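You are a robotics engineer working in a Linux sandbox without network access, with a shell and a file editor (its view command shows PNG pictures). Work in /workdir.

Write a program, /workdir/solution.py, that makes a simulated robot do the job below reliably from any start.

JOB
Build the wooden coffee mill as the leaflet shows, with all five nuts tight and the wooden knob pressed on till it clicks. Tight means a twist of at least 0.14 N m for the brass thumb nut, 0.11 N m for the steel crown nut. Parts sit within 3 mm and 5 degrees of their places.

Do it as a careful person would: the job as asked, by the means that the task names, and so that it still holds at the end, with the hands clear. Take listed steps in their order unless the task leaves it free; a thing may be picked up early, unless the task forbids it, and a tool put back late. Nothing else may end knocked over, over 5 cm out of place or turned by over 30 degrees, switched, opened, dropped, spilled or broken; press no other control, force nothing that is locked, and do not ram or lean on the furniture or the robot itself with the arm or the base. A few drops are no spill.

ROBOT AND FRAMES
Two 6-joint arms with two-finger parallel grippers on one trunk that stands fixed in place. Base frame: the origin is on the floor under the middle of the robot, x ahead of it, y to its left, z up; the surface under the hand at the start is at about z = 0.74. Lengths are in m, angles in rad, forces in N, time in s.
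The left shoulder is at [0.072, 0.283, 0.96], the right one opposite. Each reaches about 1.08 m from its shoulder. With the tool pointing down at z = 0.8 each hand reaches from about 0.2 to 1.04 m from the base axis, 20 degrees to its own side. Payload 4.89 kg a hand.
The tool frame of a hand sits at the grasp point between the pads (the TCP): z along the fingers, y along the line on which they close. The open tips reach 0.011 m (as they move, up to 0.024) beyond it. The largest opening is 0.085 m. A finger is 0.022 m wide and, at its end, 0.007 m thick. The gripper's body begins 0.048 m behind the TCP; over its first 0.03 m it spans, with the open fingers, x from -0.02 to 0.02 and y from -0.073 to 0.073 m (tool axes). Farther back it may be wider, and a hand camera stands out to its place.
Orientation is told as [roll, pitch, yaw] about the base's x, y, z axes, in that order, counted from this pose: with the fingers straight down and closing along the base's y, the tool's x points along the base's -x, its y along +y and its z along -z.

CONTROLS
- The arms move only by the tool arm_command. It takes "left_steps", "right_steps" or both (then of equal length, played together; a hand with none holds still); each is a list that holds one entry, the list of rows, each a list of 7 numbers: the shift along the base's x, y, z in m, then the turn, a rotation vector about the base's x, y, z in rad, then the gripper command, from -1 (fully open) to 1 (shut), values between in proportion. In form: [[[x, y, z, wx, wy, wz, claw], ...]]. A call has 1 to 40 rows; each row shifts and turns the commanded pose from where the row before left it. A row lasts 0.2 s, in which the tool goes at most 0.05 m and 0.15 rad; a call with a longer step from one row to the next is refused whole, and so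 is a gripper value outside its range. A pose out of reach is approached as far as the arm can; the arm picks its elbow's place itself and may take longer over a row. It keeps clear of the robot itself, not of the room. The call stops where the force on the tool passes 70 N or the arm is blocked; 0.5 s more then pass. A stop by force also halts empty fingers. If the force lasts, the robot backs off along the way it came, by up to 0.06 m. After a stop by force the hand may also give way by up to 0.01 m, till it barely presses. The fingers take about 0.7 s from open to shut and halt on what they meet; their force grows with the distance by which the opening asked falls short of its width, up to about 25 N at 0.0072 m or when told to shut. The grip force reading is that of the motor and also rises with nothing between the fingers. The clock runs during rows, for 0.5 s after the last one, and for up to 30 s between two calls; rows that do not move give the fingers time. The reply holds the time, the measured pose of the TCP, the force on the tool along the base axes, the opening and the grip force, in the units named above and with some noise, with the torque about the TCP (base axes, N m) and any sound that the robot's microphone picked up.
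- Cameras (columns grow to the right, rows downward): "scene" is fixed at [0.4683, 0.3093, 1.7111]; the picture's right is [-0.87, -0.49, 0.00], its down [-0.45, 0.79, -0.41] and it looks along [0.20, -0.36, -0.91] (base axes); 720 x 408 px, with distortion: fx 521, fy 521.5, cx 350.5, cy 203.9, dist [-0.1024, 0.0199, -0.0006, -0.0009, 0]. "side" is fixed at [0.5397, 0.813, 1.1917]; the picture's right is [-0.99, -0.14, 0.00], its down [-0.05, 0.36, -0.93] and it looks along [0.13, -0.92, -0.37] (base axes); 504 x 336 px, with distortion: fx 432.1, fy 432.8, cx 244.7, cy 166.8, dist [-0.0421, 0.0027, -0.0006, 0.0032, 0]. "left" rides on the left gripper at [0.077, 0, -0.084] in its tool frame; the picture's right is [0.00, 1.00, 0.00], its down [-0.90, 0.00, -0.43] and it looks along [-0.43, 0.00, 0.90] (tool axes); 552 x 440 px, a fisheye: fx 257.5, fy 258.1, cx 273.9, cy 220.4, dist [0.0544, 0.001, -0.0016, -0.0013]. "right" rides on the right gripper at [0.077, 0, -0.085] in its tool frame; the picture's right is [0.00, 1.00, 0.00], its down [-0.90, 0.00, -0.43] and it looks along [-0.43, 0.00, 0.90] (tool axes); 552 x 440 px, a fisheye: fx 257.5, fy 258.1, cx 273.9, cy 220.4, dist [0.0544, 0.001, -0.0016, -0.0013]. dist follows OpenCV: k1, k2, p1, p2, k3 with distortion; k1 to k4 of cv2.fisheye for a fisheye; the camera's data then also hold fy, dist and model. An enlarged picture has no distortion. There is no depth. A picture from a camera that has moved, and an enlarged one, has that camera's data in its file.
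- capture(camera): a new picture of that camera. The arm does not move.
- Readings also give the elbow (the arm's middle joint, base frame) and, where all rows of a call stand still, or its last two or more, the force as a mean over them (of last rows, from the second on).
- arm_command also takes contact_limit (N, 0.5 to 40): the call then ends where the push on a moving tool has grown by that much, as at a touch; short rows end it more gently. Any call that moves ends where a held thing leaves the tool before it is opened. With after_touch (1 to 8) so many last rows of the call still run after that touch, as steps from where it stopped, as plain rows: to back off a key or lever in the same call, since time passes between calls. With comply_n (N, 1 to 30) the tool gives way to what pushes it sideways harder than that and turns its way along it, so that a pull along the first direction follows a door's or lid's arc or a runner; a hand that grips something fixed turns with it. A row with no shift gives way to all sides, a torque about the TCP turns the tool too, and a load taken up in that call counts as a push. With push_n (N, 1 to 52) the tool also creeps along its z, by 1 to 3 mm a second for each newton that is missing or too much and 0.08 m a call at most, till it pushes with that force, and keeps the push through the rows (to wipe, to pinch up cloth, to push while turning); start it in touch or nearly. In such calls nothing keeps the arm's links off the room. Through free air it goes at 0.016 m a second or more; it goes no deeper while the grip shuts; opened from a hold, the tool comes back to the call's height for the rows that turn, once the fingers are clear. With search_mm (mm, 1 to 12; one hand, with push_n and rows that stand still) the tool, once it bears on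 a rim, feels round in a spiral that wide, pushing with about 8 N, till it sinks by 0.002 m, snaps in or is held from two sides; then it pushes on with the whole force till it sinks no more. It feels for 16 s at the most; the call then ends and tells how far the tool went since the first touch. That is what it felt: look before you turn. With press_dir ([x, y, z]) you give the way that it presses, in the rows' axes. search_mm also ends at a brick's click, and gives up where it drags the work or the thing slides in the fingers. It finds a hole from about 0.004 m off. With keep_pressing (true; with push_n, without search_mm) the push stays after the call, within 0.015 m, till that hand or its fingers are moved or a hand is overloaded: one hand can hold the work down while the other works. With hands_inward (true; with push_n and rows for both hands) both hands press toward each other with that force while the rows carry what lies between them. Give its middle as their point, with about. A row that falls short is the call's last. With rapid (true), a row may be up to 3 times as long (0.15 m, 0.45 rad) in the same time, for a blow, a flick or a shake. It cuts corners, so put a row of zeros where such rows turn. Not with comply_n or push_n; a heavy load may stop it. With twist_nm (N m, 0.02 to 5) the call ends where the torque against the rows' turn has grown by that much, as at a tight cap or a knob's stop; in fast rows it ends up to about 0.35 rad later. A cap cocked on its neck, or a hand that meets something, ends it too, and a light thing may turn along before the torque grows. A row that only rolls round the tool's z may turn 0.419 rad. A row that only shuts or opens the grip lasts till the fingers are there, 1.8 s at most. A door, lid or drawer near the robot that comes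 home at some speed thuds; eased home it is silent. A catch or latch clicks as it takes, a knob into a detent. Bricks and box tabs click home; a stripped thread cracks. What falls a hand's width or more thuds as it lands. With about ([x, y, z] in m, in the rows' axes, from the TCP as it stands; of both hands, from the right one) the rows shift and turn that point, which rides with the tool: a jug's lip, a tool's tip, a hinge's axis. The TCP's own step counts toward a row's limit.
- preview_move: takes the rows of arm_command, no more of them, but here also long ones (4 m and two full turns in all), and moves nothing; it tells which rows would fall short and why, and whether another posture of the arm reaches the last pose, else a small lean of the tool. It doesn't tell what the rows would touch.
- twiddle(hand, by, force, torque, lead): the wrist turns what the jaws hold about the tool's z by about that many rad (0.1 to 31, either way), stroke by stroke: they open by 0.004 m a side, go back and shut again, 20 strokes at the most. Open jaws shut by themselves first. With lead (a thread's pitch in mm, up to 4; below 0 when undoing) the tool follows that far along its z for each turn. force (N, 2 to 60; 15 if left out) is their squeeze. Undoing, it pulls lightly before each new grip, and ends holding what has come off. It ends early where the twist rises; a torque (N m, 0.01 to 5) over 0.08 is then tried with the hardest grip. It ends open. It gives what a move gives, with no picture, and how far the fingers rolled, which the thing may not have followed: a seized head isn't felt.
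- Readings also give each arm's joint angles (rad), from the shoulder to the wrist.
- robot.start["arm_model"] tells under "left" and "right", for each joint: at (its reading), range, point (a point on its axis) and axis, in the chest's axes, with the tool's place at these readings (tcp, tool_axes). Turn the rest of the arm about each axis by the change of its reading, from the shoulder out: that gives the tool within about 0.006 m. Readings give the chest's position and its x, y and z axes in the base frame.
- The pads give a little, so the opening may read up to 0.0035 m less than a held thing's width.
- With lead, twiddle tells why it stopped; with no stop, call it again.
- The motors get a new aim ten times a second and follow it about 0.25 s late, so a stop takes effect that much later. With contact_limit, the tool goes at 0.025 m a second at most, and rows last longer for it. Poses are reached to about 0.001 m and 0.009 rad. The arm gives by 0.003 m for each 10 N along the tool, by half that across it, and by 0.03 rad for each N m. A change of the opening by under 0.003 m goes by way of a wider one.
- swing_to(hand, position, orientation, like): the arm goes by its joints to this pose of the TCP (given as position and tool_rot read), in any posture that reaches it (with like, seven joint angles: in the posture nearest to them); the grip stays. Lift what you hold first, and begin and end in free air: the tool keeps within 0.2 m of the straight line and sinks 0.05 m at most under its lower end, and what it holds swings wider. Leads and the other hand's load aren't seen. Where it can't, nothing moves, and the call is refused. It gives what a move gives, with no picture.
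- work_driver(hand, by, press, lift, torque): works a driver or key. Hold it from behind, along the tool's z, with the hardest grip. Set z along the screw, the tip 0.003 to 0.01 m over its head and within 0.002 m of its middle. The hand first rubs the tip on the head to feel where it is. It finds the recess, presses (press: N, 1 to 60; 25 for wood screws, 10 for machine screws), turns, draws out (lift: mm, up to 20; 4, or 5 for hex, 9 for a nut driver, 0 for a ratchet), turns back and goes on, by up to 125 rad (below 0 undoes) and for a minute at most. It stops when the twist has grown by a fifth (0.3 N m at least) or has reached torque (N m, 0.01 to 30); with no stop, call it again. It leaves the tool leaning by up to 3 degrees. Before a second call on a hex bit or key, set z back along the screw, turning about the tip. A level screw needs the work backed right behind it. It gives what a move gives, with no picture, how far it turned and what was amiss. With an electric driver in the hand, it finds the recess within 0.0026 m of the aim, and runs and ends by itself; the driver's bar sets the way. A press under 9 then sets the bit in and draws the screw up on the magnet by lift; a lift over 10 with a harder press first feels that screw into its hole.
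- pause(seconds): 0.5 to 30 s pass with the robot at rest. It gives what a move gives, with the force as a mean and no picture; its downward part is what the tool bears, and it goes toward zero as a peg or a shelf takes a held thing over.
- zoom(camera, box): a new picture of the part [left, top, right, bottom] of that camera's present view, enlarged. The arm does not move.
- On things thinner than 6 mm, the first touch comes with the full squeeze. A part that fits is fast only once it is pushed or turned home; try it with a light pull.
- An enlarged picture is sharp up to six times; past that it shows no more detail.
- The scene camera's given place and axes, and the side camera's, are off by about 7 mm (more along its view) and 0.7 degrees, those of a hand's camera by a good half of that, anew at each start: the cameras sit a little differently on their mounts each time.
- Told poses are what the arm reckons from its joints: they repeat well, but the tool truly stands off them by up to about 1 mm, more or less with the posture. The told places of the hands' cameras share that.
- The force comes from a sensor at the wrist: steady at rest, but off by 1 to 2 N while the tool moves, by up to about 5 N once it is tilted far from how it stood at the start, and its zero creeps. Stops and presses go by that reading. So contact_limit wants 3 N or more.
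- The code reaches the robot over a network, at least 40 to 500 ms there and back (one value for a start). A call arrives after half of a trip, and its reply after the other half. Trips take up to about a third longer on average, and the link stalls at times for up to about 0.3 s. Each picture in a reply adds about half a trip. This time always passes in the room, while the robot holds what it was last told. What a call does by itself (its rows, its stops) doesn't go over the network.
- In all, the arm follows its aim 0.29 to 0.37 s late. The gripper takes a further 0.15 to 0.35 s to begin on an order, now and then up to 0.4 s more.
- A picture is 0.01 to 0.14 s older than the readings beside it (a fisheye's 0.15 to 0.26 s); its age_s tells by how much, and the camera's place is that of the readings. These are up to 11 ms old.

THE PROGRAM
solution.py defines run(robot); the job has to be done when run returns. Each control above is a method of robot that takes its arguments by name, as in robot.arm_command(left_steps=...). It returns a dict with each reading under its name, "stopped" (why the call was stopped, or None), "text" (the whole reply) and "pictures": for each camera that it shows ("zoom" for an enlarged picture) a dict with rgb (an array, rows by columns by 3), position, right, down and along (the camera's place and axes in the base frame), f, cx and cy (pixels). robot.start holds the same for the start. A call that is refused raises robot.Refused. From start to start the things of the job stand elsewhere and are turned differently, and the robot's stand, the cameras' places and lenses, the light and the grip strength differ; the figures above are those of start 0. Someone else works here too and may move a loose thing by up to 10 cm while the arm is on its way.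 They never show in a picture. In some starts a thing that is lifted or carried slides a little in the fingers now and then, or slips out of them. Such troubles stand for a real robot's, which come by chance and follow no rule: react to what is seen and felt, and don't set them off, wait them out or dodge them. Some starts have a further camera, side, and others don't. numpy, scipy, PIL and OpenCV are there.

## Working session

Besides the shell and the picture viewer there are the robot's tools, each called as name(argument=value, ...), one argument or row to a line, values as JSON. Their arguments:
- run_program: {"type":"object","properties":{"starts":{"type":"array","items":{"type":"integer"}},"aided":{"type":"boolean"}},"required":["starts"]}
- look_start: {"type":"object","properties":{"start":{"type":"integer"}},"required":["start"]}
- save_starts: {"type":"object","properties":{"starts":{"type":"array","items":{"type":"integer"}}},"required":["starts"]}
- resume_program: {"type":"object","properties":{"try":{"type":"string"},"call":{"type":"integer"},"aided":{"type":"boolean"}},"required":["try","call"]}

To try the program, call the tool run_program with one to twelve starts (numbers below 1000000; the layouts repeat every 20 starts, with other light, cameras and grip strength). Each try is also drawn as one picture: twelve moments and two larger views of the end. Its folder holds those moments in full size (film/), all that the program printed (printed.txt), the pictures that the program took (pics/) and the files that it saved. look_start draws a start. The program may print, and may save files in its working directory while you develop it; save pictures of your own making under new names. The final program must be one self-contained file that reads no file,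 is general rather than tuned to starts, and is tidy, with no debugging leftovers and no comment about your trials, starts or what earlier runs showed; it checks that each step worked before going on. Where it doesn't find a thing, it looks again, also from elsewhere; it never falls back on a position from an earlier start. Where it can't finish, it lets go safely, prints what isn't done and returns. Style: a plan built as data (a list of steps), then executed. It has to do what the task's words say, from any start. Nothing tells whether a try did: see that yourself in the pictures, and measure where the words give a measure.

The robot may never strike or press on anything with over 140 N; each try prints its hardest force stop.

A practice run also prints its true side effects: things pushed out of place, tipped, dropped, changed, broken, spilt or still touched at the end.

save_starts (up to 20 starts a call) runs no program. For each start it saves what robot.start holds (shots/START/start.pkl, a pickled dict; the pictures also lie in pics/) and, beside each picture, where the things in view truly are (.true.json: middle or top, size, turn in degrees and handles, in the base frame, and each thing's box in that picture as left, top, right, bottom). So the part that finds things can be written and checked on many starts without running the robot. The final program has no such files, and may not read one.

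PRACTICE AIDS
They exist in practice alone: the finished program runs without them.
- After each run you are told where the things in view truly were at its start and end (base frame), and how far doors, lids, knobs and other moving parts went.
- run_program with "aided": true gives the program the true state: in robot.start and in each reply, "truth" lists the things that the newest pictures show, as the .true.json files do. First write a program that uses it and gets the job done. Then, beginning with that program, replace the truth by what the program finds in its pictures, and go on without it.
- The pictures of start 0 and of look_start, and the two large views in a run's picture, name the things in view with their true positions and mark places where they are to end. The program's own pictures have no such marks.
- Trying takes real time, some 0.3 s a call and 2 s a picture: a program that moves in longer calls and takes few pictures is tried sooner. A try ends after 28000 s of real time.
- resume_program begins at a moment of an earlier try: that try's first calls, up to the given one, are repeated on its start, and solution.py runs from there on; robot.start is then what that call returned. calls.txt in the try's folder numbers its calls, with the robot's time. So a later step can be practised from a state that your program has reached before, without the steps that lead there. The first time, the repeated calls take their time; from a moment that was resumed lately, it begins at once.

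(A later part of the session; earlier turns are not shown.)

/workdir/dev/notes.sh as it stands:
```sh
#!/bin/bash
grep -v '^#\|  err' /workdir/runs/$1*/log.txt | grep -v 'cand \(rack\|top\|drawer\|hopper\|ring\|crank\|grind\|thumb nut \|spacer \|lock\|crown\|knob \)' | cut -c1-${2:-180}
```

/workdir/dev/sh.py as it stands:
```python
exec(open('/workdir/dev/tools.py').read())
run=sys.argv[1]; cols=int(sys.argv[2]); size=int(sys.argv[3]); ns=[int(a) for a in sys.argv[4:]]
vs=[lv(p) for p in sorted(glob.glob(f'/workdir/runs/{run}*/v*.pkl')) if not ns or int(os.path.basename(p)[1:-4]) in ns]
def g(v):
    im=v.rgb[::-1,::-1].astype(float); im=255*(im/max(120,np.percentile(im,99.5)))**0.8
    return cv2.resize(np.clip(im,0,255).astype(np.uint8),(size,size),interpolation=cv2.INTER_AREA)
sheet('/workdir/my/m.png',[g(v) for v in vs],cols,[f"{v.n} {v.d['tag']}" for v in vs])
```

```bash
cd /workdir; awk '/===== 6/,0' runs/033_start24/log.txt | grep -v ' err ' | grep -v 'cand \(rack\|top\|drawer\|hopper\|ring\|crank\|grind\|thumb nut \|spacer \|lock\|crown\|knob \)' | cut -c1-250 | head -130
```

```text
   ===== 6 put the right wall in real 195 03:40:44
   choose wall panel left lean 0.00 crowd 0.6 rolls -1.40 -1.45 seat [ 0.585 -0.026  0.754] [0. 0. 1.]
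#84 s6 t=194.1 (5.1s) arm_command left  p=[0.748, 0.077, 0.9123] r=[-0.003, -0.003, -1.581] F=[-1.0, -0.4, -0.2] T=[0.07, -0.12, -0.01] w=0.0681 g=0.1  
   locate rack v85 score 0.80 at [0.7518 0.1634] yaw -89.9 moved [-0.7  1.9] 0.4
#86 s6 t=197.2 (1.9s) arm_command left  p=[0.7294, 0.079, 0.9445] r=[-0.002, -0.003, -1.579] F=[-0.2, -0.1, 0.3] T=[0.06, -0.04, 0.0] w=0.0681 g=0.1  
   locate wall panel v87 score 0.52 at [0.7346 0.1689] yaw -89.9 moved [ 0.7 -2.1] 0.0
   locate wall panel v87 score 0.71 at [0.7346 0.164 ] yaw -89.9 moved [ 0.7 -3.2] 0.0
   locate wall panel v87 score 0.85 at [0.7345 0.1631] yaw -89.9 moved [ 0.7 -0.3] 0.0
   locate wall panel v87 score 0.78 at [0.7345 0.1631] yaw -89.9 moved [0.7 3.5] 0.0
   locate wall panel v87 score 0.56 at [0.7346 0.154 ] yaw -89.9 moved [ 0.7 -1.6] 0.0
   choose wall panel left lean 0.00 crowd 0.6 rolls -1.39 -1.45 seat [ 0.585 -0.026  0.754] [0. 0. 1.]
#88 s6 t=199.0 (1.1s) arm_command left  p=[0.7293, 0.0789, 0.9445] r=[-0.003, -0.003, -1.581] F=[0.12, -0.18, 0.11] T=[0.08, 0.03, -0.01] w=0.0201 g=0.0  
#89 s6 t=201.5 (1.6s) arm_command left  p=[0.7332, 0.1628, 0.8465] r=[-0.003, -0.003, -1.573] F=[0.0, -0.1, 0.5] T=[0.03, -0.01, 0.0] w=0.0195 g=0.0  
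#90 s6 t=202.6 (0.7s) arm_command left  p=[0.7344, 0.1625, 0.847] r=[-0.003, -0.003, -1.573] F=[-0.3, 0.2, 1.3] T=[0.01, -0.06, 0.0] w=0.0195 g=0.1  
#91 s6 t=204.7 (1.4s) arm_command left {'contact_limit': 4} p=[0.7348, 0.1626, 0.8211] r=[-0.003, -0.003, -1.573] F=[-0.4, -0.1, 1.0] T=[0.04, -0.06, 0.02] w=0.0195 g=0.0  
#92 s6 t=205.9 (1.2s) arm_command left  p=[0.7348, 0.1626, 0.8212] r=[-0.003, -0.003, -1.573] F=[-0.22, 0.1, 0.94] T=[0.01, -0.01, 0.02] w=0.006 g=30.1  
   track v93 0.79 [0.  0.7 0.4]
#94 s6 t=207.8 (1.7s) arm_command left  p=[0.7342, 0.1625, 0.8463] r=[-0.003, -0.003, -1.573] F=[-0.2, 0.3, -1.1] T=[-0.02, -0.02, -0.02] w=0.006 g=30.2  
#95 s6 t=210.2 (2.7s) arm_command left  p=[0.7074, 0.1098, 0.9401] r=[-0.004, -0.005, -1.653] F=[-0.3, 0.2, 0.1] T=[0.0, -0.03, 0.01] w=0.0 g=25.4 STOP stopped in row 9 (left hand): the held thing left the tool; the commanded pose is now the measured
#96 s6 t=211.4 (0.9s) arm_command left  p=[0.708, 0.111, 0.9408] r=[-0.002, -0.004, -1.653] F=[-0.24, -0.1, 0.33] T=[-0.01, -0.03, -0.01] w=0.0 g=25.8  
   PRINT put the right wall in: the left hand was stopped: stopped in row 9 (left hand): the held thing left the tool; the commanded pose is now the measured one
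#99 s6 t=213.2 (0.8s) arm_command left  p=[0.708, 0.111, 0.9408] r=[-0.002, -0.004, -1.653] F=[-0.36, 0.2, 0.34] T=[-0.03, 0.0, 0.01] w=0.0081 g=0.1  
#100 s6 t=214.9 (0.9s) arm_command left  p=[0.708, 0.1107, 0.9706] r=[-0.002, -0.004, -1.653] F=[-0.4, -0.1, -0.3] T=[0.03, -0.06, -0.02] w=0.0081 g=0.1  
#101 s6 t=219.4 (2.4s) arm_command left  p=[0.4503, 0.4612, 1.0802] r=[-0.001, 0.004, -0.005] F=[-0.3, 0.3, 0.3] T=[-0.01, -0.05, -0.01] w=0.0081 g=0.0  
#102 s6 t=221.9 (1.3s) arm_command left  p=[0.4339, 0.1869, 1.0806] r=[0.0, 0.003, 0.001] F=[-0.5, 0.8, 0.3] T=[-0.1, -0.06, 0.01] w=0.0081 g=0.2  
#104 s6 t=224.3 (1.3s) arm_command left  p=[0.6641, 0.1865, 1.0804] r=[0.0, 0.005, 0.001] F=[-0.1, 0.2, 0.6] T=[-0.02, -0.03, -0.01] w=0.0081 g=0.1  
#106 s6 t=226.6 (1.2s) arm_command left  p=[0.7838, 0.1866, 1.104] r=[0.005, -0.246, 0.0] F=[-1.1, 0.2, -0.1] T=[0.0, -0.17, 0.0] w=0.0081 g=0.0  
#108 s6 t=230.2 (1.9s) arm_command left  p=[0.4499, 0.4602, 1.0802] r=[0.001, 0.0, -0.004] F=[-0.4, -0.4, 1.1] T=[0.08, -0.05, 0.0] w=0.0081 g=0.0  
#109 s6 t=233.3 (1.6s) arm_command right  p=[0.4259, -0.1127, 1.085] r=[0.004, 0.002, 0.004] F=[0.7, -0.4, 0.2] T=[0.08, 0.04, -0.02] w=0.0852 g=0.1  
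#111 s6 t=235.8 (1.6s) arm_command right  p=[0.6583, -0.1136, 1.0853] r=[0.005, 0.002, 0.004] F=[0.2, -0.3, 0.1] T=[0.07, 0.03, 0.0] w=0.0852 g=0.0  
#113 s6 t=238.0 (1.1s) arm_command right  p=[0.7764, -0.1123, 1.1071] r=[0.006, -0.246, 0.004] F=[0.9, 0.4, -0.4] T=[-0.06, 0.13, -0.01] w=0.0852 g=0.0  
#115 s6 t=240.7 (1.6s) arm_command right  p=[0.7766, -0.4128, 1.107] r=[0.007, -0.248, 0.004] F=[0.8, 0.5, -0.4] T=[-0.05, 0.1, -0.02] w=0.0852 g=0.1  
#117 s6 t=242.9 (1.4s) arm_command right  p=[0.6579, -0.4119, 1.0857] r=[0.003, 0.002, 0.004] F=[0.3, 0.0, 0.7] T=[0.01, 0.04, 0.0] w=0.0852 g=0.0  
#119 s6 t=245.4 (1.3s) arm_command right  p=[0.4281, -0.4127, 1.0856] r=[0.003, 0.0, 0.004] F=[0.7, -0.3, 0.7] T=[0.05, 0.07, 0.0] w=0.0852 g=0.1  
   cand mill 0.38(0.626,-0.044,68) 0.17(0.596,-0.128,71) 0.16(0.700,-0.086,43)
   cand wall panel 0.41(0.814,0.280,91) 0.36(0.573,0.280,91) 0.36(0.487,0.278,91)
   cand wall panel* 0.33(0.562,0.286,0) 0.31(0.259,-0.380,0) 0.31(0.791,0.283,87)
#121 s6 t=262.5 (8.6s) arm_command right  p=[0.4504, -0.4603, 1.0801] r=[0.003, 0.002, 0.004] F=[0.1, -0.7, 0.3] T=[0.13, -0.01, 0.01] w=0.0852 g=0.1  
#122 s6 t=267.1 (3.3s) arm_command left  p=[0.8976, 0.2764, 0.9392] r=[0.001, 0.0, -0.004] F=[0.0, -0.5, 0.6] T=[0.09, -0.01, 0.02] w=0.0081 g=0.0  
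   locate wall panel v123 score 0.30 at [0.8095 0.2948] yaw 93.3 moved [-4.5 14.8] 2.4
#124 s6 t=269.6 (1.5s) arm_command left  p=[0.655, 0.2761, 0.9394] r=[0.001, -0.002, -0.002] F=[1.0, 0.8, -0.2] T=[-0.07, 0.13, -0.01] w=0.0081 g=0.1  
   locate wall panel v125 score 0.36 at [0.5797 0.2615] yaw 0.0 moved [  7.2 -18.5] -90.9
#126 s6 t=271.4 (1.0s) arm_command left  p=[0.5714, 0.2747, 0.9396] r=[0.001, -0.002, -0.002] F=[0.0, -0.5, 0.3] T=[0.11, 0.01, 0.01] w=0.0081 g=0.2  
   locate wall panel v127 score 0.38 at [0.4783 0.2963] yaw 90.0 moved [-8.7 17.8] -0.9
#128 s6 t=274.7 (2.4s) arm_command left  p=[0.6335, 0.2408, 0.7941] r=[0.002, 0.002, -0.525] F=[0.3, 0.5, 0.2] T=[-0.02, 0.03, 0.0] w=0.0081 g=0.1  
   locate wall panel* v129 score 0.28 at [0.5768 0.2944] yaw 0.1 moved [14.8  8.4] 0.1
#130 s6 t=278.3 (2.1s) arm_command left  p=[0.8089, 0.118, 0.9451] r=[0.003, 0.002, -0.525] F=[-0.2, 1.2, 0.1] T=[-0.17, -0.04, 0.01] w=0.0081 g=0.0  
   locate wall panel v131 score 0.34 at [0.7381 0.1697] yaw -92.9 moved [ 0.2 -1.9] 0.0
   locate wall panel v131 score 0.31 at [0.7382 0.169 ] yaw -92.9 moved [0.4 1.2] 0.0
   locate wall panel v131 score 0.34 at [0.7388 0.1629] yaw -92.9 moved [ 1.3 -1. ] 0.0
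   locate wall panel v131 score 0.31 at [0.7386 0.163 ] yaw -92.9 moved [1.3 2.9] 0.0
   locate wall panel v131 score 0.30 at [0.7365 0.1538] yaw -92.9 moved [-0.7 -2.5] 0.0
   PRINT put the right wall in: the wall panel is not to be found
#134 s6 t=280.2 (0.8s) arm_command left  p=[0.8088, 0.1183, 0.9452] r=[0.003, 0.0, -0.525] F=[-0.28, 1.09, -0.13] T=[-0.11, -0.1, 0.02] w=0.0159 g=0.0  
#135 s6 t=281.9 (1.0s) arm_command left  p=[0.8089, 0.1185, 0.9753] r=[0.003, 0.0, -0.525] F=[0.4, 0.2, 0.4] T=[0.0, 0.06, -0.03] w=0.0159 g=0.1  
#136 s6 t=286.4 (2.6s) arm_command left  p=[0.4505, 0.4606, 1.0802] r=[0.003, 0.003, -0.001] F=[-0.4, -0.3, 0.0] T=[0.07, -0.05, 0.0] w=0.0159 g=0.0  
#137 s6 t=288.1 (1.0s) arm_command left  p=[0.4342, 0.3477, 1.0803] r=[0.003, 0.003, -0.001] F=[0.6, 0.5, -0.2] T=[-0.04, 0.07, 0.0] w=0.0159 g=0.0  
#139 s6 t=290.6 (1.5s) arm_command left  p=[0.6646, 0.3473, 1.0801] r=[0.003, 0.005, -0.003] F=[-0.6, 0.0, 0.2] T=[0.01, -0.09, 0.01] w=0.0159 g=0.0  
#141 s6 t=292.8 (1.4s) arm_command left  p=[0.784, 0.3473, 1.104] r=[0.003, -0.248, -0.002] F=[-0.3, -0.5, -1.4] T=[0.11, -0.09, 0.0] w=0.0159 g=0.0  
#143 s6 t=296.1 (2.6s) arm_command left  p=[0.4505, 0.4604, 1.0803] r=[0.002, 0.0, -0.002] F=[0.1, -0.3, 0.4] T=[0.06, 0.0, -0.01] w=0.0159 g=0.1  
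#144 s6 t=300.0 (2.7s) arm_command right  p=[0.4279, 0.0477, 1.0856] r=[0.002, 0.002, 0.004] F=[0.4, -0.5, 0.3] T=[0.07, 0.02, -0.01] w=0.0852 g=0.0  
#146 s6 t=302.4 (1.2s) arm_command right  p=[0.6579, 0.0471, 1.0859] r=[0.003, 0.002, 0.004] F=[0.8, -0.5, 0.3] T=[0.06, 0.07, 0.0] w=0.0852 g=0.1  
#148 s6 t=304.7 (1.2s) arm_command right  p=[0.7767, 0.0471, 1.1071] r=[0.007, -0.246, 0.003] F=[0.9, -0.6, -0.2] T=[0.09, 0.12, 0.03] w=0.0852 g=0.1  
#150 s6 t=307.3 (1.4s) arm_command right  p=[0.7761, -0.253, 1.1072] r=[0.007, -0.246, 0.002] F=[0.4, -0.6, -0.6] T=[0.09, 0.04, 0.03] w=0.0852 g=0.2  
#152 s6 t=309.5 (1.1s) arm_command right  p=[0.6581, -0.2526, 1.0855] r=[0.003, 0.0, 0.003] F=[0.4, -1.1, 0.6] T=[0.15, 0.02, 0.01] w=0.0852 g=0.0  
#154 s6 t=312.0 (1.4s) arm_command right  p=[0.4279, -0.2528, 1.0853] r=[0.003, 0.0, 0.003] F=[0.2, -0.2, 0.3] T=[0.05, -0.01, -0.01] w=0.0852 g=0.1  
   cand mill 0.43(0.626,-0.045,68) 0.22(0.713,-0.079,68) 0.18(0.671,-0.033,14)
   cand wall panel 0.38(0.904,-0.246,0) 0.35(0.262,0.166,10) 0.34(0.415,0.412,91)
   cand wall panel* 0.34(0.259,-0.149,0) 0.34(0.259,-0.469,0) 0.33(0.259,-0.278,0)
#156 s6 t=331.1 (9.0s) arm_command right  p=[0.9416, -0.3151, 0.9442] r=[0.0, 0.004, -1.04] F=[0.8, -0.4, 0.6] T=[0.07, 0.1, 0.0] w=0.0852 g=0.2  
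   locate wall panel v157 score 0.32 at [ 0.9183 -0.2465] yaw -0.8 moved [14.3 -0. ] -0.8
#158 s6 t=335.9 (2.5s) arm_command right  p=[0.451, -0.4608, 1.08] r=[0.004, 0.002, 0.0] F=[0.6, -0.1, 0.3] T=[0.05, 0.08, -0.01] w=0.0852 g=0.1  
#159 s6 t=339.6 (2.0s) arm_command left  p=[0.3463, 0.1627, 0.9396] r=[0.002, 0.0, -0.002] F=[-0.7, 0.2, 1.0] T=[-0.02, -0.09, -0.01] w=0.0159 g=0.0  
   locate wall panel v160 score 0.26 at [0.2676 0.1794] yaw 97.4 moved [ 5.6 13.4] 87.3
#161 s6 t=343.5 (2.1s) arm_command left  p=[0.4504, 0.4603, 1.0802] r=[0.0, 0.0, -0.002] F=[0.2, -1.0, 0.9] T=[0.17, 0.0, -0.01] w=0.0159 g=0.0  
#162 s6 t=347.4 (2.1s) arm_command right  p=[0.3373, -0.1516, 0.9014] r=[0.004, 0.003, 0.0] F=[0.4, -0.7, 0.2] T=[0.1, 0.02, 0.0] w=0.0852 g=0.1  
   locate wall panel* v163 score 0.05 at [ 0.2453 -0.1695] yaw 28.5 moved [-13.7 -20.5] 28.5
#164 s6 t=351.6 (2.5s) arm_command right  p=[0.4509, -0.4608, 1.0801] r=[0.004, 0.003, 0.0] F=[0.9, -0.3, 0.8] T=[0.04, 0.1, -0.02] w=0.0852 g=0.1  
#165 s6 t=355.5 (2.6s) arm_command left  p=[0.4546, 0.3387, 0.9395] r=[0.004, 0.002, -1.047] F=[0.4, -0.3, -0.4] T=[0.06, 0.04, 0.02] w=0.0159 g=0.2  
   locate wall panel v166 score 0.25 at [0.4014 0.4133] yaw 92.7 moved [-13.6   1.3] 1.9
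#167 s6 t=359.3 (1.9s) arm_command left  p=[0.7755, 0.0887, 0.9451] r=[0.004, 0.002, -1.047] F=[0.2, -0.1, -0.1] T=[0.05, 0.04, -0.02] w=0.0159 g=0.1  
   locate wall panel v168 score 0.33 at [0.7369 0.1693] yaw -89.1 moved [ 1.  -1.1] 0.0
   locate wall panel v168 score 0.32 at [0.7369 0.1693] yaw -89.1 moved [1.  2.8] 0.0
   locate wall panel v168 score 0.32 at [0.737  0.1652] yaw -89.1 moved [1.  2.5] 0.0
   locate wall panel v168 score 0.30 at [0.7378 0.1561] yaw -89.1 moved [ 1.7 -2.8] 0.0
   locate wall panel v168 score 0.35 at [0.7378 0.1543] yaw -89.1 moved [ 1.7 -0.7] 0.0
   PRINT put the right wall in: the wall panel is not to be found
#171 s6 t=361.1 (0.7s) arm_command left  p=[0.7754, 0.0889, 0.9452] r=[0.004, 0.002, -1.047] F=[0.44, -0.46, 0.04] T=[0.06, 0.03, -0.02] w=0.024 g=0.1  
#172 s6 t=362.8 (0.9s) arm_command left  p=[0.7752, 0.0892, 0.9748] r=[0.004, 0.002, -1.047] F=[0.6, 0.2, -0.4] T=[0.01, 0.09, -0.01] w=0.024 g=0.1  
#173 s6 t=367.1 (2.7s) arm_command left  p=[0.4498, 0.4605, 1.0801] r=[-0.001, 0.002, 0.002] F=[0.1, -0.6, -0.1] T=[0.11, -0.02, -0.01] w=0.024 g=0.0  
#174 s6 t=369.6 (1.6s) arm_command left  p=[0.4339, 0.1876, 1.0802] r=[0.0, 0.002, 0.002] F=[-0.2, 0.3, 0.2] T=[-0.01, 0.01, -0.01] w=0.024 g=0.2  
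#176 s6 t=372.2 (1.2s) arm_command left  p=[0.6646, 0.1878, 1.08] r=[-0.001, 0.004, 0.002] F=[-0.3, 0.8, 0.0] T=[-0.1, -0.05, 0.0] w=0.024 g=0.1  
#178 s6 t=374.4 (1.2s) arm_command left  p=[0.7834, 0.1879, 1.1033] r=[0.002, -0.248, 0.002] F=[-0.1, -0.5, -0.4] T=[0.1, -0.05, 0.03] w=0.024 g=0.0  
#180 s6 t=378.1 (1.8s) arm_command left  p=[0.4493, 0.4611, 1.0802] r=[0.002, 0.0, -0.003] F=[0.6, 0.0, 0.5] T=[0.01, 0.09, 0.01] w=0.024 g=0.0  
#181 s6 t=381.2 (1.6s) arm_command right  p=[0.4284, -0.1122, 1.0857] r=[0.002, 0.003, 0.0] F=[0.2, -0.2, 0.5] T=[0.03, 0.01, 0.0] w=0.0852 g=0.0  
#183 s6 t=383.6 (1.4s) arm_command right  p=[0.6588, -0.113, 1.0854] r=[0.004, 0.003, 0.0] F=[0.8, -0.7, 0.7] T=[0.11, 0.09, -0.01] w=0.0852 g=0.0  
#185 s6 t=385.9 (1.2s) arm_command right  p=[0.7754, -0.1126, 1.107] r=[0.007, -0.246, 0.0] F=[0.2, 0.1, -0.3] T=[-0.01, 0.01, -0.02] w=0.0852 g=0.1  
#187 s6 t=388.5 (1.6s) arm_command right  p=[0.7757, -0.413, 1.1076] r=[0.007, -0.248, -0.002] F=[0.8, -0.1, 0.2] T=[0.02, 0.13, -0.01] w=0.0852 g=0.0  
#189 s6 t=390.7 (1.1s) arm_command right  p=[0.6572, -0.413, 1.0857] r=[0.005, 0.002, 0.0] F=[0.5, -0.7, 0.4] T=[0.11, 0.07, 0.0] w=0.0852 g=0.0  
#191 s6 t=393.2 (1.2s) arm_command right  p=[0.4276, -0.4127, 1.0852] r=[0.005, 0.002, 0.0] F=[1.1, -0.2, 0.4] T=[0.06, 0.15, -0.02] w=0.0852 g=0.0  
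   cand mill 0.38(0.627,-0.044,68) 0.17(0.702,-0.086,45) 0.17(0.597,-0.128,71)
   cand wall panel 0.39(0.413,0.280,91) 0.38(0.737,0.278,91) 0.36(1.016,-0.452,175)
   cand wall panel* 0.33(0.259,-0.383,0) 0.32(0.415,0.286,0) 0.30(0.787,0.287,179)
#193 s6 t=410.8 (7.6s) arm_command right  p=[0.4496, -0.4602, 1.0797] r=[0.005, 0.002, 0.0] F=[0.6, -0.3, 0.4] T=[0.04, 0.05, 0.0] w=0.0852 g=0.1  
#194 s6 t=414.1 (2.2s) arm_command left  p=[0.497, 0.2776, 0.9394] r=[0.002, 0.0, -0.003] F=[0.1, 0.2, 1.0] T=[0.0, 0.03, 0.01] w=0.024 g=0.0  
   locate wall panel v195 score 0.43 at [0.4133 0.2973] yaw 90.1 moved [-0.2 17.3] -0.8
#196 s6 t=417.0 (1.5s) arm_command left  p=[0.8211, 0.2763, 0.939] r=[0.002, 0.0, -0.003] F=[0.5, -0.3, 0.5] T=[0.05, 0.09, 0.01] w=0.024 g=0.0  
   locate wall panel v197 score 0.37 at [0.732  0.2956] yaw 78.7 moved [-5.5 17.1] -12.2
#198 s6 t=421.6 (2.3s) arm_command left  p=[0.4497, 0.4603, 1.0796] r=[0.002, -0.002, -0.003] F=[1.8, -0.7, 0.5] T=[0.12, 0.26, 0.0] w=0.024 g=0.0  
#199 s6 t=427.3 (3.1s) arm_command right  p=[0.9151, -0.4117, 1.0388] r=[0.007, 0.003, 2.618] F=[-0.3, -0.3, 0.2] T=[0.05, -0.05, -0.01] w=0.0852 g=0.0  
   locate wall panel v200 score 0.23 at [ 1.0092 -0.4479] yaw 173.5 moved [-7.3  4.1] -1.5
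#201 s6 t=436.5 (4.7s) arm_command right  p=[0.2239, -0.3834, 1.0387] r=[0.009, 0.0, -2.798] F=[0.1, -0.9, 0.3] T=[0.13, 0.0, -0.01] w=0.0852 g=0.0  
#202 s6 t=437.4 (1.2s) arm_command right  p=[0.2219, -0.3832, 1.0387] r=[0.009, 0.0, -2.815] F=[1.1, -0.1, 0.2] T=[0.03, 0.15, -0.01] w=0.0852 g=0.0  right hand out of reach, approached as far as the arm can: row 1 (row 1: the arm would meet the robo
   PRINT put the right wall in: the right hand was stopped: out of reach
   PRINT FAILED 6 put the right wall in
   PRINT drawer:l0.3
   PRINT real 441 s, calls 204, sim 421.6 03:44:50
```

View /workdir/runs/033_start24/film.png

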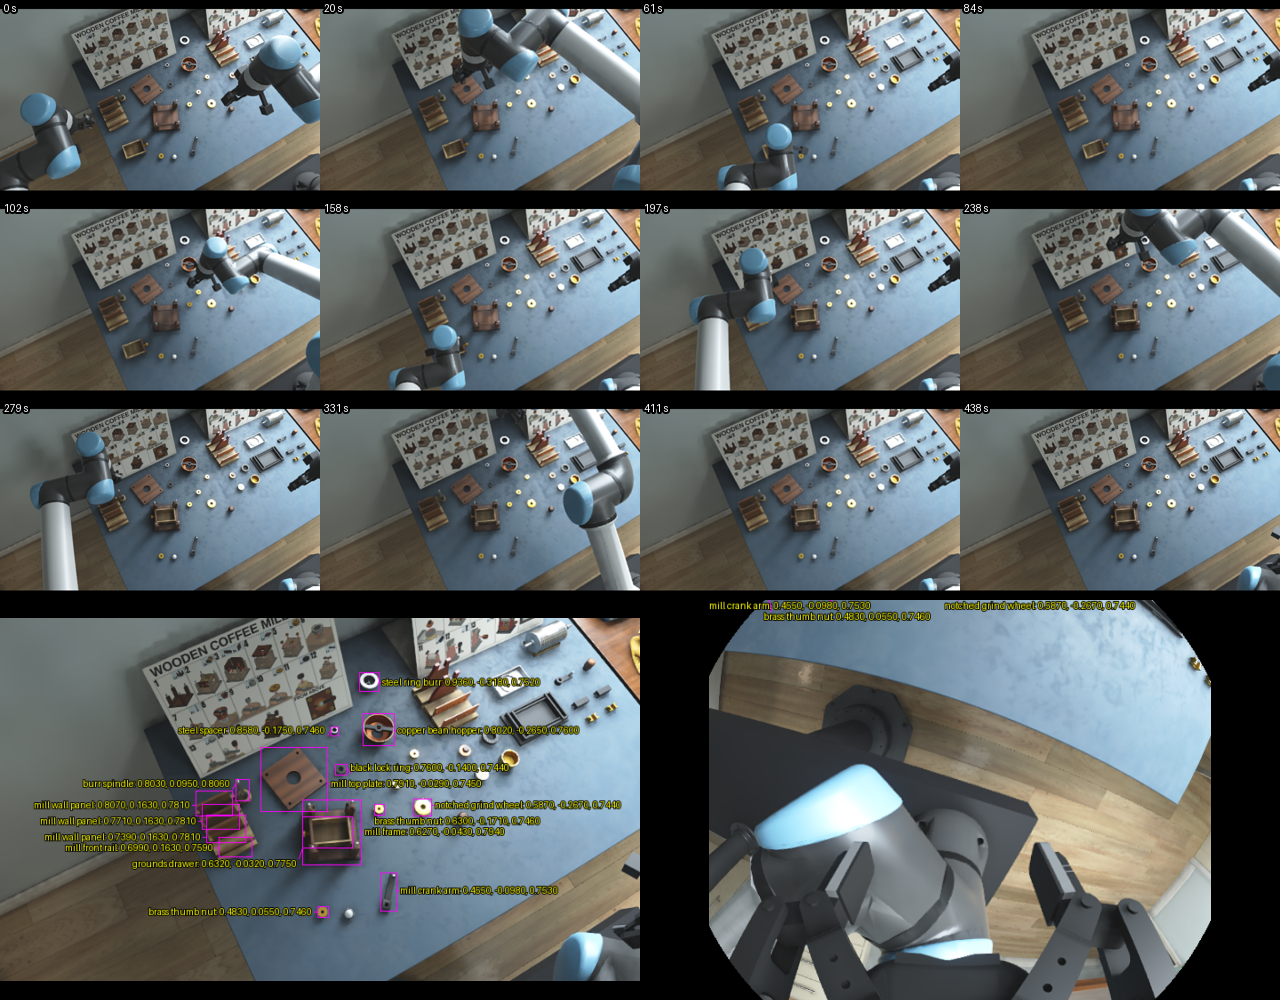

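```bash
cd /workdir; python3 dev/sh.py 033 3 520 87 93 131 168 106 141; grep -l "left the tool" runs/*/log.txt runs/*/printed.txt 2>/dev/null; for f in $(grep -l "left the tool" runs/*/log.txt); do echo $f; grep -v ' err ' $f | grep -B4 -m1 "left the tool" | cut -c1-200; done; ls runs
```

```text
runs/013_start0/log.txt
runs/024_start23/log.txt
runs/025_start32/log.txt
runs/033_start24/log.txt
runs/025_start32/printed.txt
runs/033_start24/printed.txt
runs/013_start0/log.txt
#183 plate t=304.5 (3.3s) arm_command left  p=[0.8369, 0.0559, 0.7839] r=[0.003, -0.003, 0.606] F=[0.1, -0.3, 1.0] T=[0.06, 0.01, 0.01] w=0.0585 g=0.1  
#184 plate t=306.5 (3.1s) arm_command left {'contact_limit': 4} p=[0.8372, 0.0557, 0.7683] r=[0.001, -0.003, 0.606] F=[-0.1, 0.8, 1.5] T=[-0.09, -0.01, 0.01] w=0.0585 g=0.1 STOP stopped in row 7 (left
#185 plate t=308.5 (3.5s) arm_command left  p=[0.8372, 0.0559, 0.7728] r=[0.001, -0.003, 0.606] F=[-1.04, 1.25, 8.04] T=[-0.05, 0.23, 0.0] w=0.0 g=15.0  
   held [-0.013  -0.0352 -0.0327] [ 0.     -0.0352 -0.024 ]
#187 plate t=310.1 (2.6s) arm_command left  p=[0.8393, 0.0543, 0.7729] r=[0.002, 0.002, 0.532] F=[-0.5, 0.7, 2.4] T=[-0.07, 0.09, -0.03] w=0.0 g=20.0 STOP stopped in row 3 (left hand): the held thing 
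runs/024_start23/log.txt
#402 s18 t=1090.4 (14.3s) arm_command right {'twist_nm': 0.06} p=[0.5236, -0.1289, 0.8617] r=[0.0, 0.002, -2.582] F=[0.2, 0.7, -1.4] T=[-0.03, -0.05, -0.01] w=0.0215 g=5.3  
#403 s18 t=1093.0 (5.6s) arm_command right  p=[0.5235, -0.1289, 0.8632] r=[0.0, 0.002, -2.582] F=[-0.13, 0.15, -0.9] T=[0.01, -0.05, 0.0] w=0.0312 g=0.1  
#404 s18 t=1097.3 (3.8s) arm_command right  p=[0.5237, -0.129, 0.8629] r=[0.0, 0.002, -3.07] F=[0.1, -0.1, 0.3] T=[0.02, 0.0, 0.0] w=0.0312 g=0.1  
#405 s18 t=1099.0 (3.9s) arm_command right  p=[0.5234, -0.1284, 0.863] r=[-0.002, 0.0, -3.072] F=[-0.64, 1.78, 0.91] T=[0.09, 0.0, -0.02] w=0.0208 g=4.1  
#406 s18 t=1101.0 (5.5s) arm_command right {'twist_nm': 0.06} p=[0.5224, -0.1303, 0.8628] r=[0.005, 0.0, 1.778] F=[-0.3, 2.7, 0.5] T=[0.02, 0.01, -0.02] w=0.0205 g=2.7 STOP stopped in row 5 (right han
runs/025_start32/log.txt
#239 s9 t=532.9 (1.4s) arm_command left {'contact_limit': 4} p=[0.7071, 0.1924, 0.7839] r=[-0.003, -0.005, 1.461] F=[0.2, 0.4, 0.1] T=[-0.06, 0.04, 0.03] w=0.0199 g=0.1  
#240 s9 t=534.5 (1.5s) arm_command left  p=[0.7071, 0.1924, 0.7839] r=[-0.005, -0.005, 1.461] F=[0.24, 0.22, 0.2] T=[-0.05, 0.04, 0.03] w=0.0059 g=38.4  
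   track v241 0.75 [-0.  -1.9 -0.1]
#242 s9 t=536.6 (2.2s) arm_command left  p=[0.7068, 0.1927, 0.8087] r=[-0.003, -0.005, 1.461] F=[0.5, 0.1, -0.4] T=[-0.04, 0.06, -0.02] w=0.0059 g=38.7  
#243 s9 t=540.6 (4.3s) arm_command left  p=[0.5504, 0.1329, 1.0004] r=[-0.005, -0.009, 0.45] F=[0.1, 0.0, 0.0] T=[0.0, 0.02, -0.02] w=0.0 g=31.9 STOP stopped in row 17 (left hand): the held thing left
runs/033_start24/log.txt
#91 s6 t=204.7 (1.4s) arm_command left {'contact_limit': 4} p=[0.7348, 0.1626, 0.8211] r=[-0.003, -0.003, -1.573] F=[-0.4, -0.1, 1.0] T=[0.04, -0.06, 0.02] w=0.0195 g=0.0  
#92 s6 t=205.9 (1.2s) arm_command left  p=[0.7348, 0.1626, 0.8212] r=[-0.003, -0.003, -1.573] F=[-0.22, 0.1, 0.94] T=[0.01, -0.01, 0.02] w=0.006 g=30.1  
   track v93 0.79 [0.  0.7 0.4]
#94 s6 t=207.8 (1.7s) arm_command left  p=[0.7342, 0.1625, 0.8463] r=[-0.003, -0.003, -1.573] F=[-0.2, 0.3, -1.1] T=[-0.02, -0.02, -0.02] w=0.006 g=30.2  
#95 s6 t=210.2 (2.7s) arm_command left  p=[0.7074, 0.1098, 0.9401] r=[-0.004, -0.005, -1.653] F=[-0.3, 0.2, 0.1] T=[0.0, -0.03, 0.01] w=0.0 g=25.4 STOP stopped in row 9 (left hand): the held thing lef
002_start0
003_start0
004_start0
005_start0
006_start0
007_start0
008_start0
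008_start10
008_start8
009_start1
009_start11
009_start12
009_start13
009_start14
009_start2
009_start3
009_start4
009_start5
009_start6
009_start7
009_start9
010_start15
010_start16
010_start17
010_start18
010_start19
011_start0
012_start0
013_start0
014_start0
015_start0
016_start0
017_start0
018_start0
019_start0
020_start0
021_start29
022_start35
023_start22
024_start23
025_start32
026_start23
027_start23
028_start23
029_start23
030_start23
031_start23
032_start20
033_start24
```

View /workdir/my/m.png

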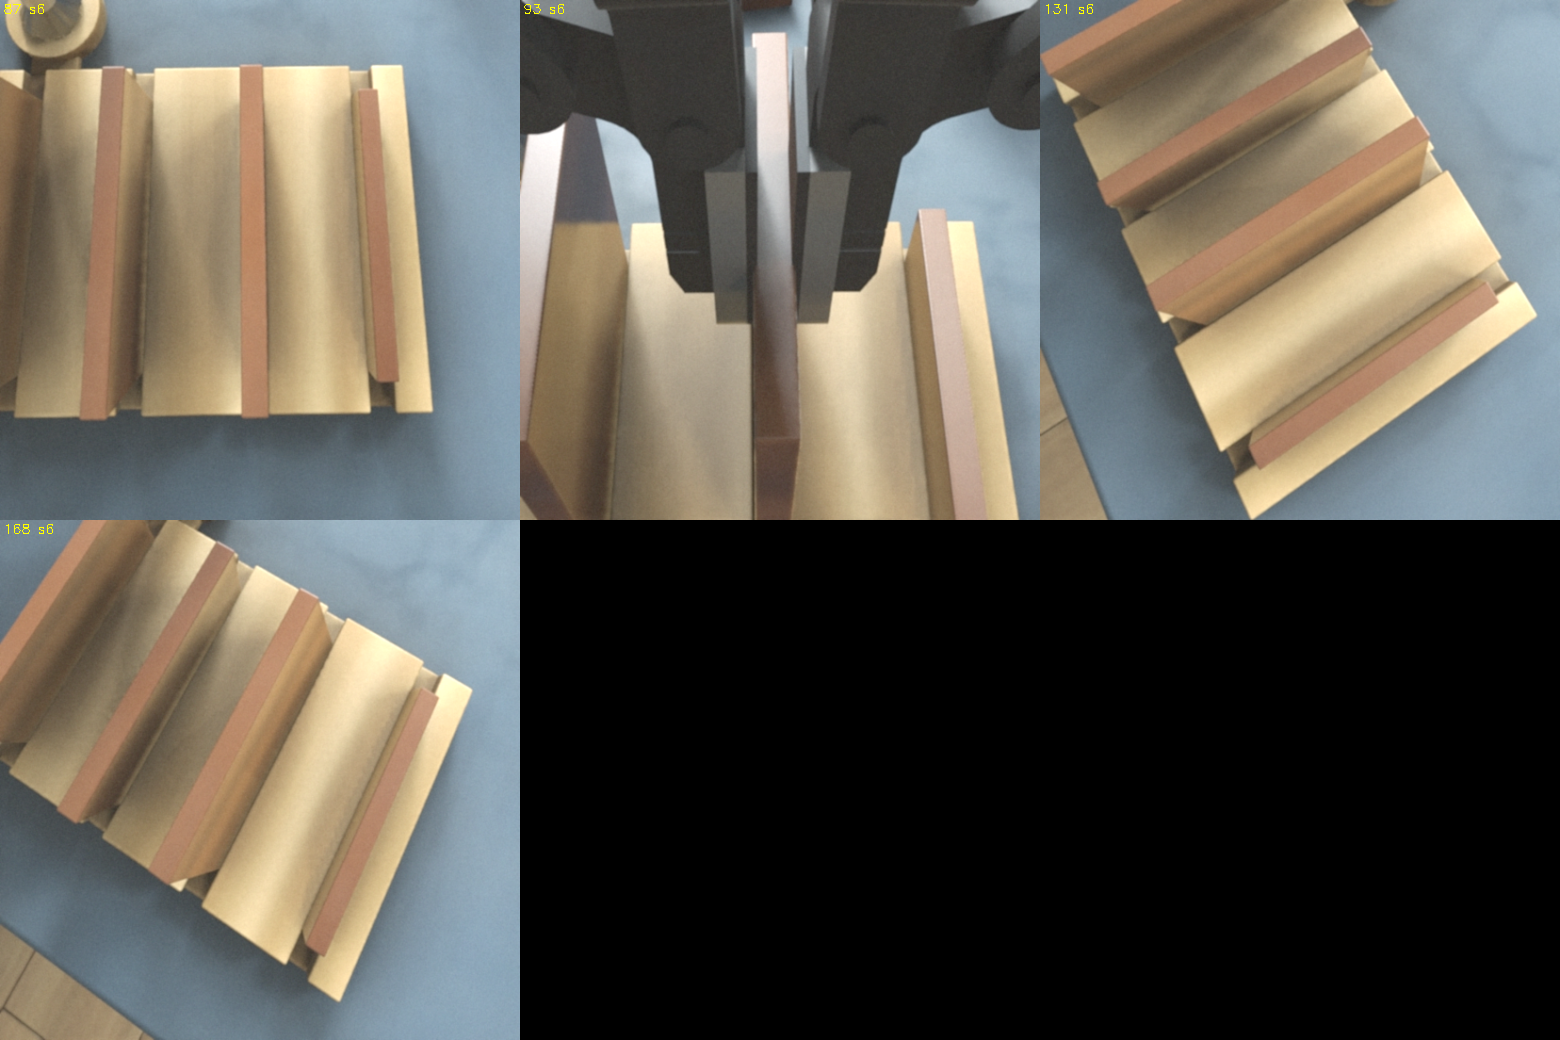

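```bash
cd /workdir; dev/notes.sh 031 150 | awk '/===== 7/,0' | head -50; ls runs/031_start23/v*.pkl | tr '\n' ' ' | sed 's#runs/031_start23/##g'; ls runs/031_start23/state*; grep -h "truly, at the end" -r runs/031_start23/ | head -2
```

```text
   ===== 7 put the back wall in 02:44:05
   cand mill 0.48(0.569,-0.084,0) 0.21(0.569,0.009,0) 0.17(0.668,-0.093,80)
   cand wall panel 0.40(0.592,0.240,77) 0.38(0.808,-0.491,165) 0.38(0.486,0.238,91)
   cand wall panel* 0.54(0.600,0.053,112) 0.36(0.433,0.232,89) 0.34(0.577,0.240,0)
   locate wall panel* v470 score 0.55 at [0.5973 0.0508] yaw 111.4 moved [-2.2 -2.7] -0.9
   locate wall panel v472 score 0.29 at [0.6095 0.2526] yaw 86.0 moved [17.5 13.1] 8.6
   locate wall panel v475 score 0.29 at [ 0.8229 -0.4956] yaw 177.0 moved [14.9 -4.6] 12.1
   locate wall panel v478 score 0.32 at [0.4848 0.2344] yaw 90.1 moved [-0.7 -3.6] -0.8
   locate wall panel v480 score 0.61 at [0.7125 0.116 ] yaw -105.8 moved [ 0.6 -0. ] 0.0
   locate wall panel v480 score 0.60 at [0.7125 0.1155] yaw -105.8 moved [1.7 3.2] 0.0
   locate wall panel v480 score 0.48 at [0.7105 0.1082] yaw -105.8 moved [ 0.7 -0.4] 0.0
   locate wall panel v480 score 0.53 at [0.7088 0.1034] yaw -105.8 moved [ 0.1 -1.6] 0.0
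   locate wall panel v480 score 0.53 at [0.7088 0.1034] yaw -105.8 moved [1.1 2.1] 0.0
   locate wall panel v482 score 0.49 at [0.714 0.12 ] yaw -105.8 moved [-0.5 -3.4] 0.0
   locate wall panel v482 score 0.63 at [0.7133 0.1175] yaw -105.8 moved [-0.2 -2.1] 0.0
   locate wall panel v482 score 0.63 at [0.7133 0.1175] yaw -105.8 moved [0.9 1.6] 0.0
   locate wall panel v482 score 0.46 at [0.711  0.1101] yaw -105.8 moved [-0.4 -2.2] 0.0
   locate wall panel v482 score 0.49 at [0.7101 0.1061] yaw -105.8 moved [-0.3 -2.5] 0.0
   choose wall panel* left lean 0.50 crowd 19.4 rolls -0.99 0.70 seat [0.529 0.053 0.774] [0.76 0.44 0.48]
   locate wall panel* v484 score 0.42 at [0.5923 0.0506] yaw -157.1 moved [-5.  -0.3] -88.5
   PRINT put the back wall in: the wall panel is not where it was seen
   cand mill 0.47(0.569,-0.084,0) 0.20(0.566,-0.179,87) 0.18(0.561,-0.128,0)
   cand wall panel 0.41(0.628,0.269,91) 0.40(1.015,-0.054,165) 0.39(1.028,-0.120,162)
   cand wall panel* 0.59(0.886,0.163,171) 0.39(0.598,0.049,110) 0.34(0.576,0.249,0)
   locate wall panel* v510 score 0.63 at [0.8864 0.1617] yaw 170.4 moved [ 0.4 -1.3] -0.6
   locate wall panel* v512 score 0.56 at [0.5994 0.0521] yaw 109.4 moved [1.4 3.1] -0.4
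   locate wall panel v514 score 0.40 at [0.6242 0.2584] yaw 94.7 moved [ -3.8 -11.1] 3.8
   locate wall panel v517 score 0.10 at [ 1.0336 -0.04  ] yaw -144.4 moved [18.6 14.5] 50.6
   locate wall panel v520 score 0.62 at [0.7126 0.1161] yaw -105.8 moved [ 0.7 -1.4] 0.0
   locate wall panel v520 score 0.63 at [0.7126 0.1161] yaw -105.8 moved [1.8 2.3] 0.0
   locate wall panel v520 score 0.46 at [0.7106 0.1084] yaw -105.8 moved [ 0.8 -1.7] 0.0
   locate wall panel v520 score 0.54 at [0.7091 0.1031] yaw -105.8 moved [ 0.3 -3.3] 0.0
   locate wall panel v520 score 0.53 at [0.7091 0.1031] yaw -105.8 moved [1.4 0.4] 0.0
   locate wall panel v522 score 0.51 at [0.7138 0.1202] yaw -105.8 moved [-0.9 -3.3] 0.0
   locate wall panel v522 score 0.66 at [0.7131 0.1172] yaw -105.8 moved [-0.5 -2.6] 0.0
   locate wall panel v522 score 0.67 at [0.7131 0.1172] yaw -105.8 moved [0.5 1.1] 0.0
   locate wall panel v522 score 0.47 at [0.711  0.1099] yaw -105.8 moved [-0.5 -2.5] 0.0
   locate wall panel v522 score 0.49 at [0.71   0.1063] yaw -105.8 moved [-0.5 -2.5] 0.0
   choose wall panel* left lean 0.00 crowd 8.5 rolls -0.02 -1.62 seat [0.46  0.086 0.74 ] [0. 0. 1.]
   locate wall panel* v524 score 0.62 at [0.8866 0.1611] yaw 170.3 moved [ 0.2 -0.5] -0.1
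   choose wall panel* left lean 0.00 crowd 8.5 rolls -0.02 -1.62 seat [0.46  0.086 0.74 ] [0. 0. 1.]
   preview every row is in reach
   preview every row is in reach
   PRINT put the back wall in: the fingers came down on something
   PRINT FAILED 7
   PRINT drawer:r0.4 panel:r-0.1
   PRINT real 540 s, calls 532, sim 1308.2 02:47:57
v0329.pkl v0331.pkl v0333.pkl v0336.pkl v0338.pkl v0340.pkl v0342.pkl v0344.pkl v0346.pkl v0348.pkl v0353.pkl v0356.pkl v0357.pkl v0367.pkl v0369.pkl v0371.pkl v0374.pkl v0376.pkl v0378.pkl v0380.pkl v0382.pkl v0384.pkl v0387.pkl v0389.pkl v0393.pkl v0402.pkl v0412.pkl v0418.pkl v0428.pkl v0433.pkl v0436.pkl v0437.pkl v0450.pkl v0452.pkl v0454.pkl v0457.pkl v0459.pkl v0461.pkl v0463.pkl v0465.pkl v0467.pkl v0470.pkl v0472.pkl v0475.pkl v0478.pkl v0480.pkl v0482.pkl v0484.pkl v0490.pkl v0492.pkl v0494.pkl v0497.pkl v0499.pkl v0501.pkl v0503.pkl v0505.pkl v0507.pkl v0510.pkl v0512.pkl v0514.pkl v0517.pkl v0520.pkl v0522.pkl v0524.pkl runs/031_start23/state_0327_s5.pkl
runs/031_start23/state_0364_s6.pkl
runs/031_start23/state_0447_s7.pkl
```

```bash
cd /workdir; python3 dev/sh.py 031 3 520 470 484 512 452 459 461; sed -n 1,60p dev/cfg_drops.py
```

```text
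def drops(b):
    taken=[]
    fits=[s[2] for s in PLAN if s[1] is Builder.mount]
    for n,f in enumerate(fits):
        TAG[0]='drop '+f.kind.name
        try:
            thing=b.bench.all_loose(f.kind)[0]
            if f.on is not FRAME: f=Fitting(f.kind,f.grip,seat_at(0.16),f.entry)
            hand,_=b.fetch(f)
        except Mishap as e:
            print('skip',f.kind.name,e); b.free_hands(); continue
        known,clutter=b.bench.reliefs()
        occ=np.uint8((known[0]>0)|(clutter[0]>0))
        for p,r in taken: cv2.circle(occ,tuple(int(v) for v in map_cells(p)),int(r/MAP_STEP),1,-1)
        room=cv2.distanceTransform(1-occ,cv2.DIST_L2,5)*MAP_STEP
        X,Y=np.meshgrid(*(MAP_CORNER[k]+MAP_STEP*np.arange(MAP_SHAPE[k]) for k in (0,1)),indexing='ij')
        r=max(f.kind.radius,f.kind.height/2)+0.01
        cost=-np.minimum(room,r+0.04)*8+np.hypot(X-thing.pose.p[0],Y-thing.pose.p[1])+9*((X<0.36)|(X>0.82)|(Y>0.33)|(Y<-0.25))
        i=np.unravel_index(cost.argmin(),cost.shape); spot=np.array([X[i],Y[i],TABLE]); taken.append((spot,r))
        a=n*2.4; d=np.array([math.cos(a),math.sin(a),0])
        pose=Pose.level(spot-d*0.14+UP*0.11,thing.pose.yaw)*hand.load.held.inverse()
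        b.travel(hand,hand.within_reach(pose))
        rows=[[*(d*s),0,0,0,c] for s,c in ((0.022,1),(0.045,1),(0.045,1),(0.045,-0.6 if f.grip.width<0.04 else -1),(0.022,-0.6 if f.grip.width<0.04 else -1))]
        rows=[[float(v) for v in r_] for r_ in rows]
        hand.read(b.robot.arm_command(**{hand.side+'_steps':[rows]})); hand.claw=rows[-1][6]; hand.aim=hand.pose; hand.load=None
        b.hover(hand,spot,0.3,hand.pose.yaw,ANY_TURN); hand.look(padded(spot,0.11))
        note('DROP',f.kind.name,spot.round(3),d.round(2),room[i].round(3),[(t['name'],t['centre']) for t in b.robot.truth if flat(np.array(t['centre'])-spot)<0.12])
    b.stand_clear(); TAG[0]='after'
    save_state((b,5),b.robot,'dropped')
    b.survey()
CFG=dict(attempts=1,last=5,after=drops)
```

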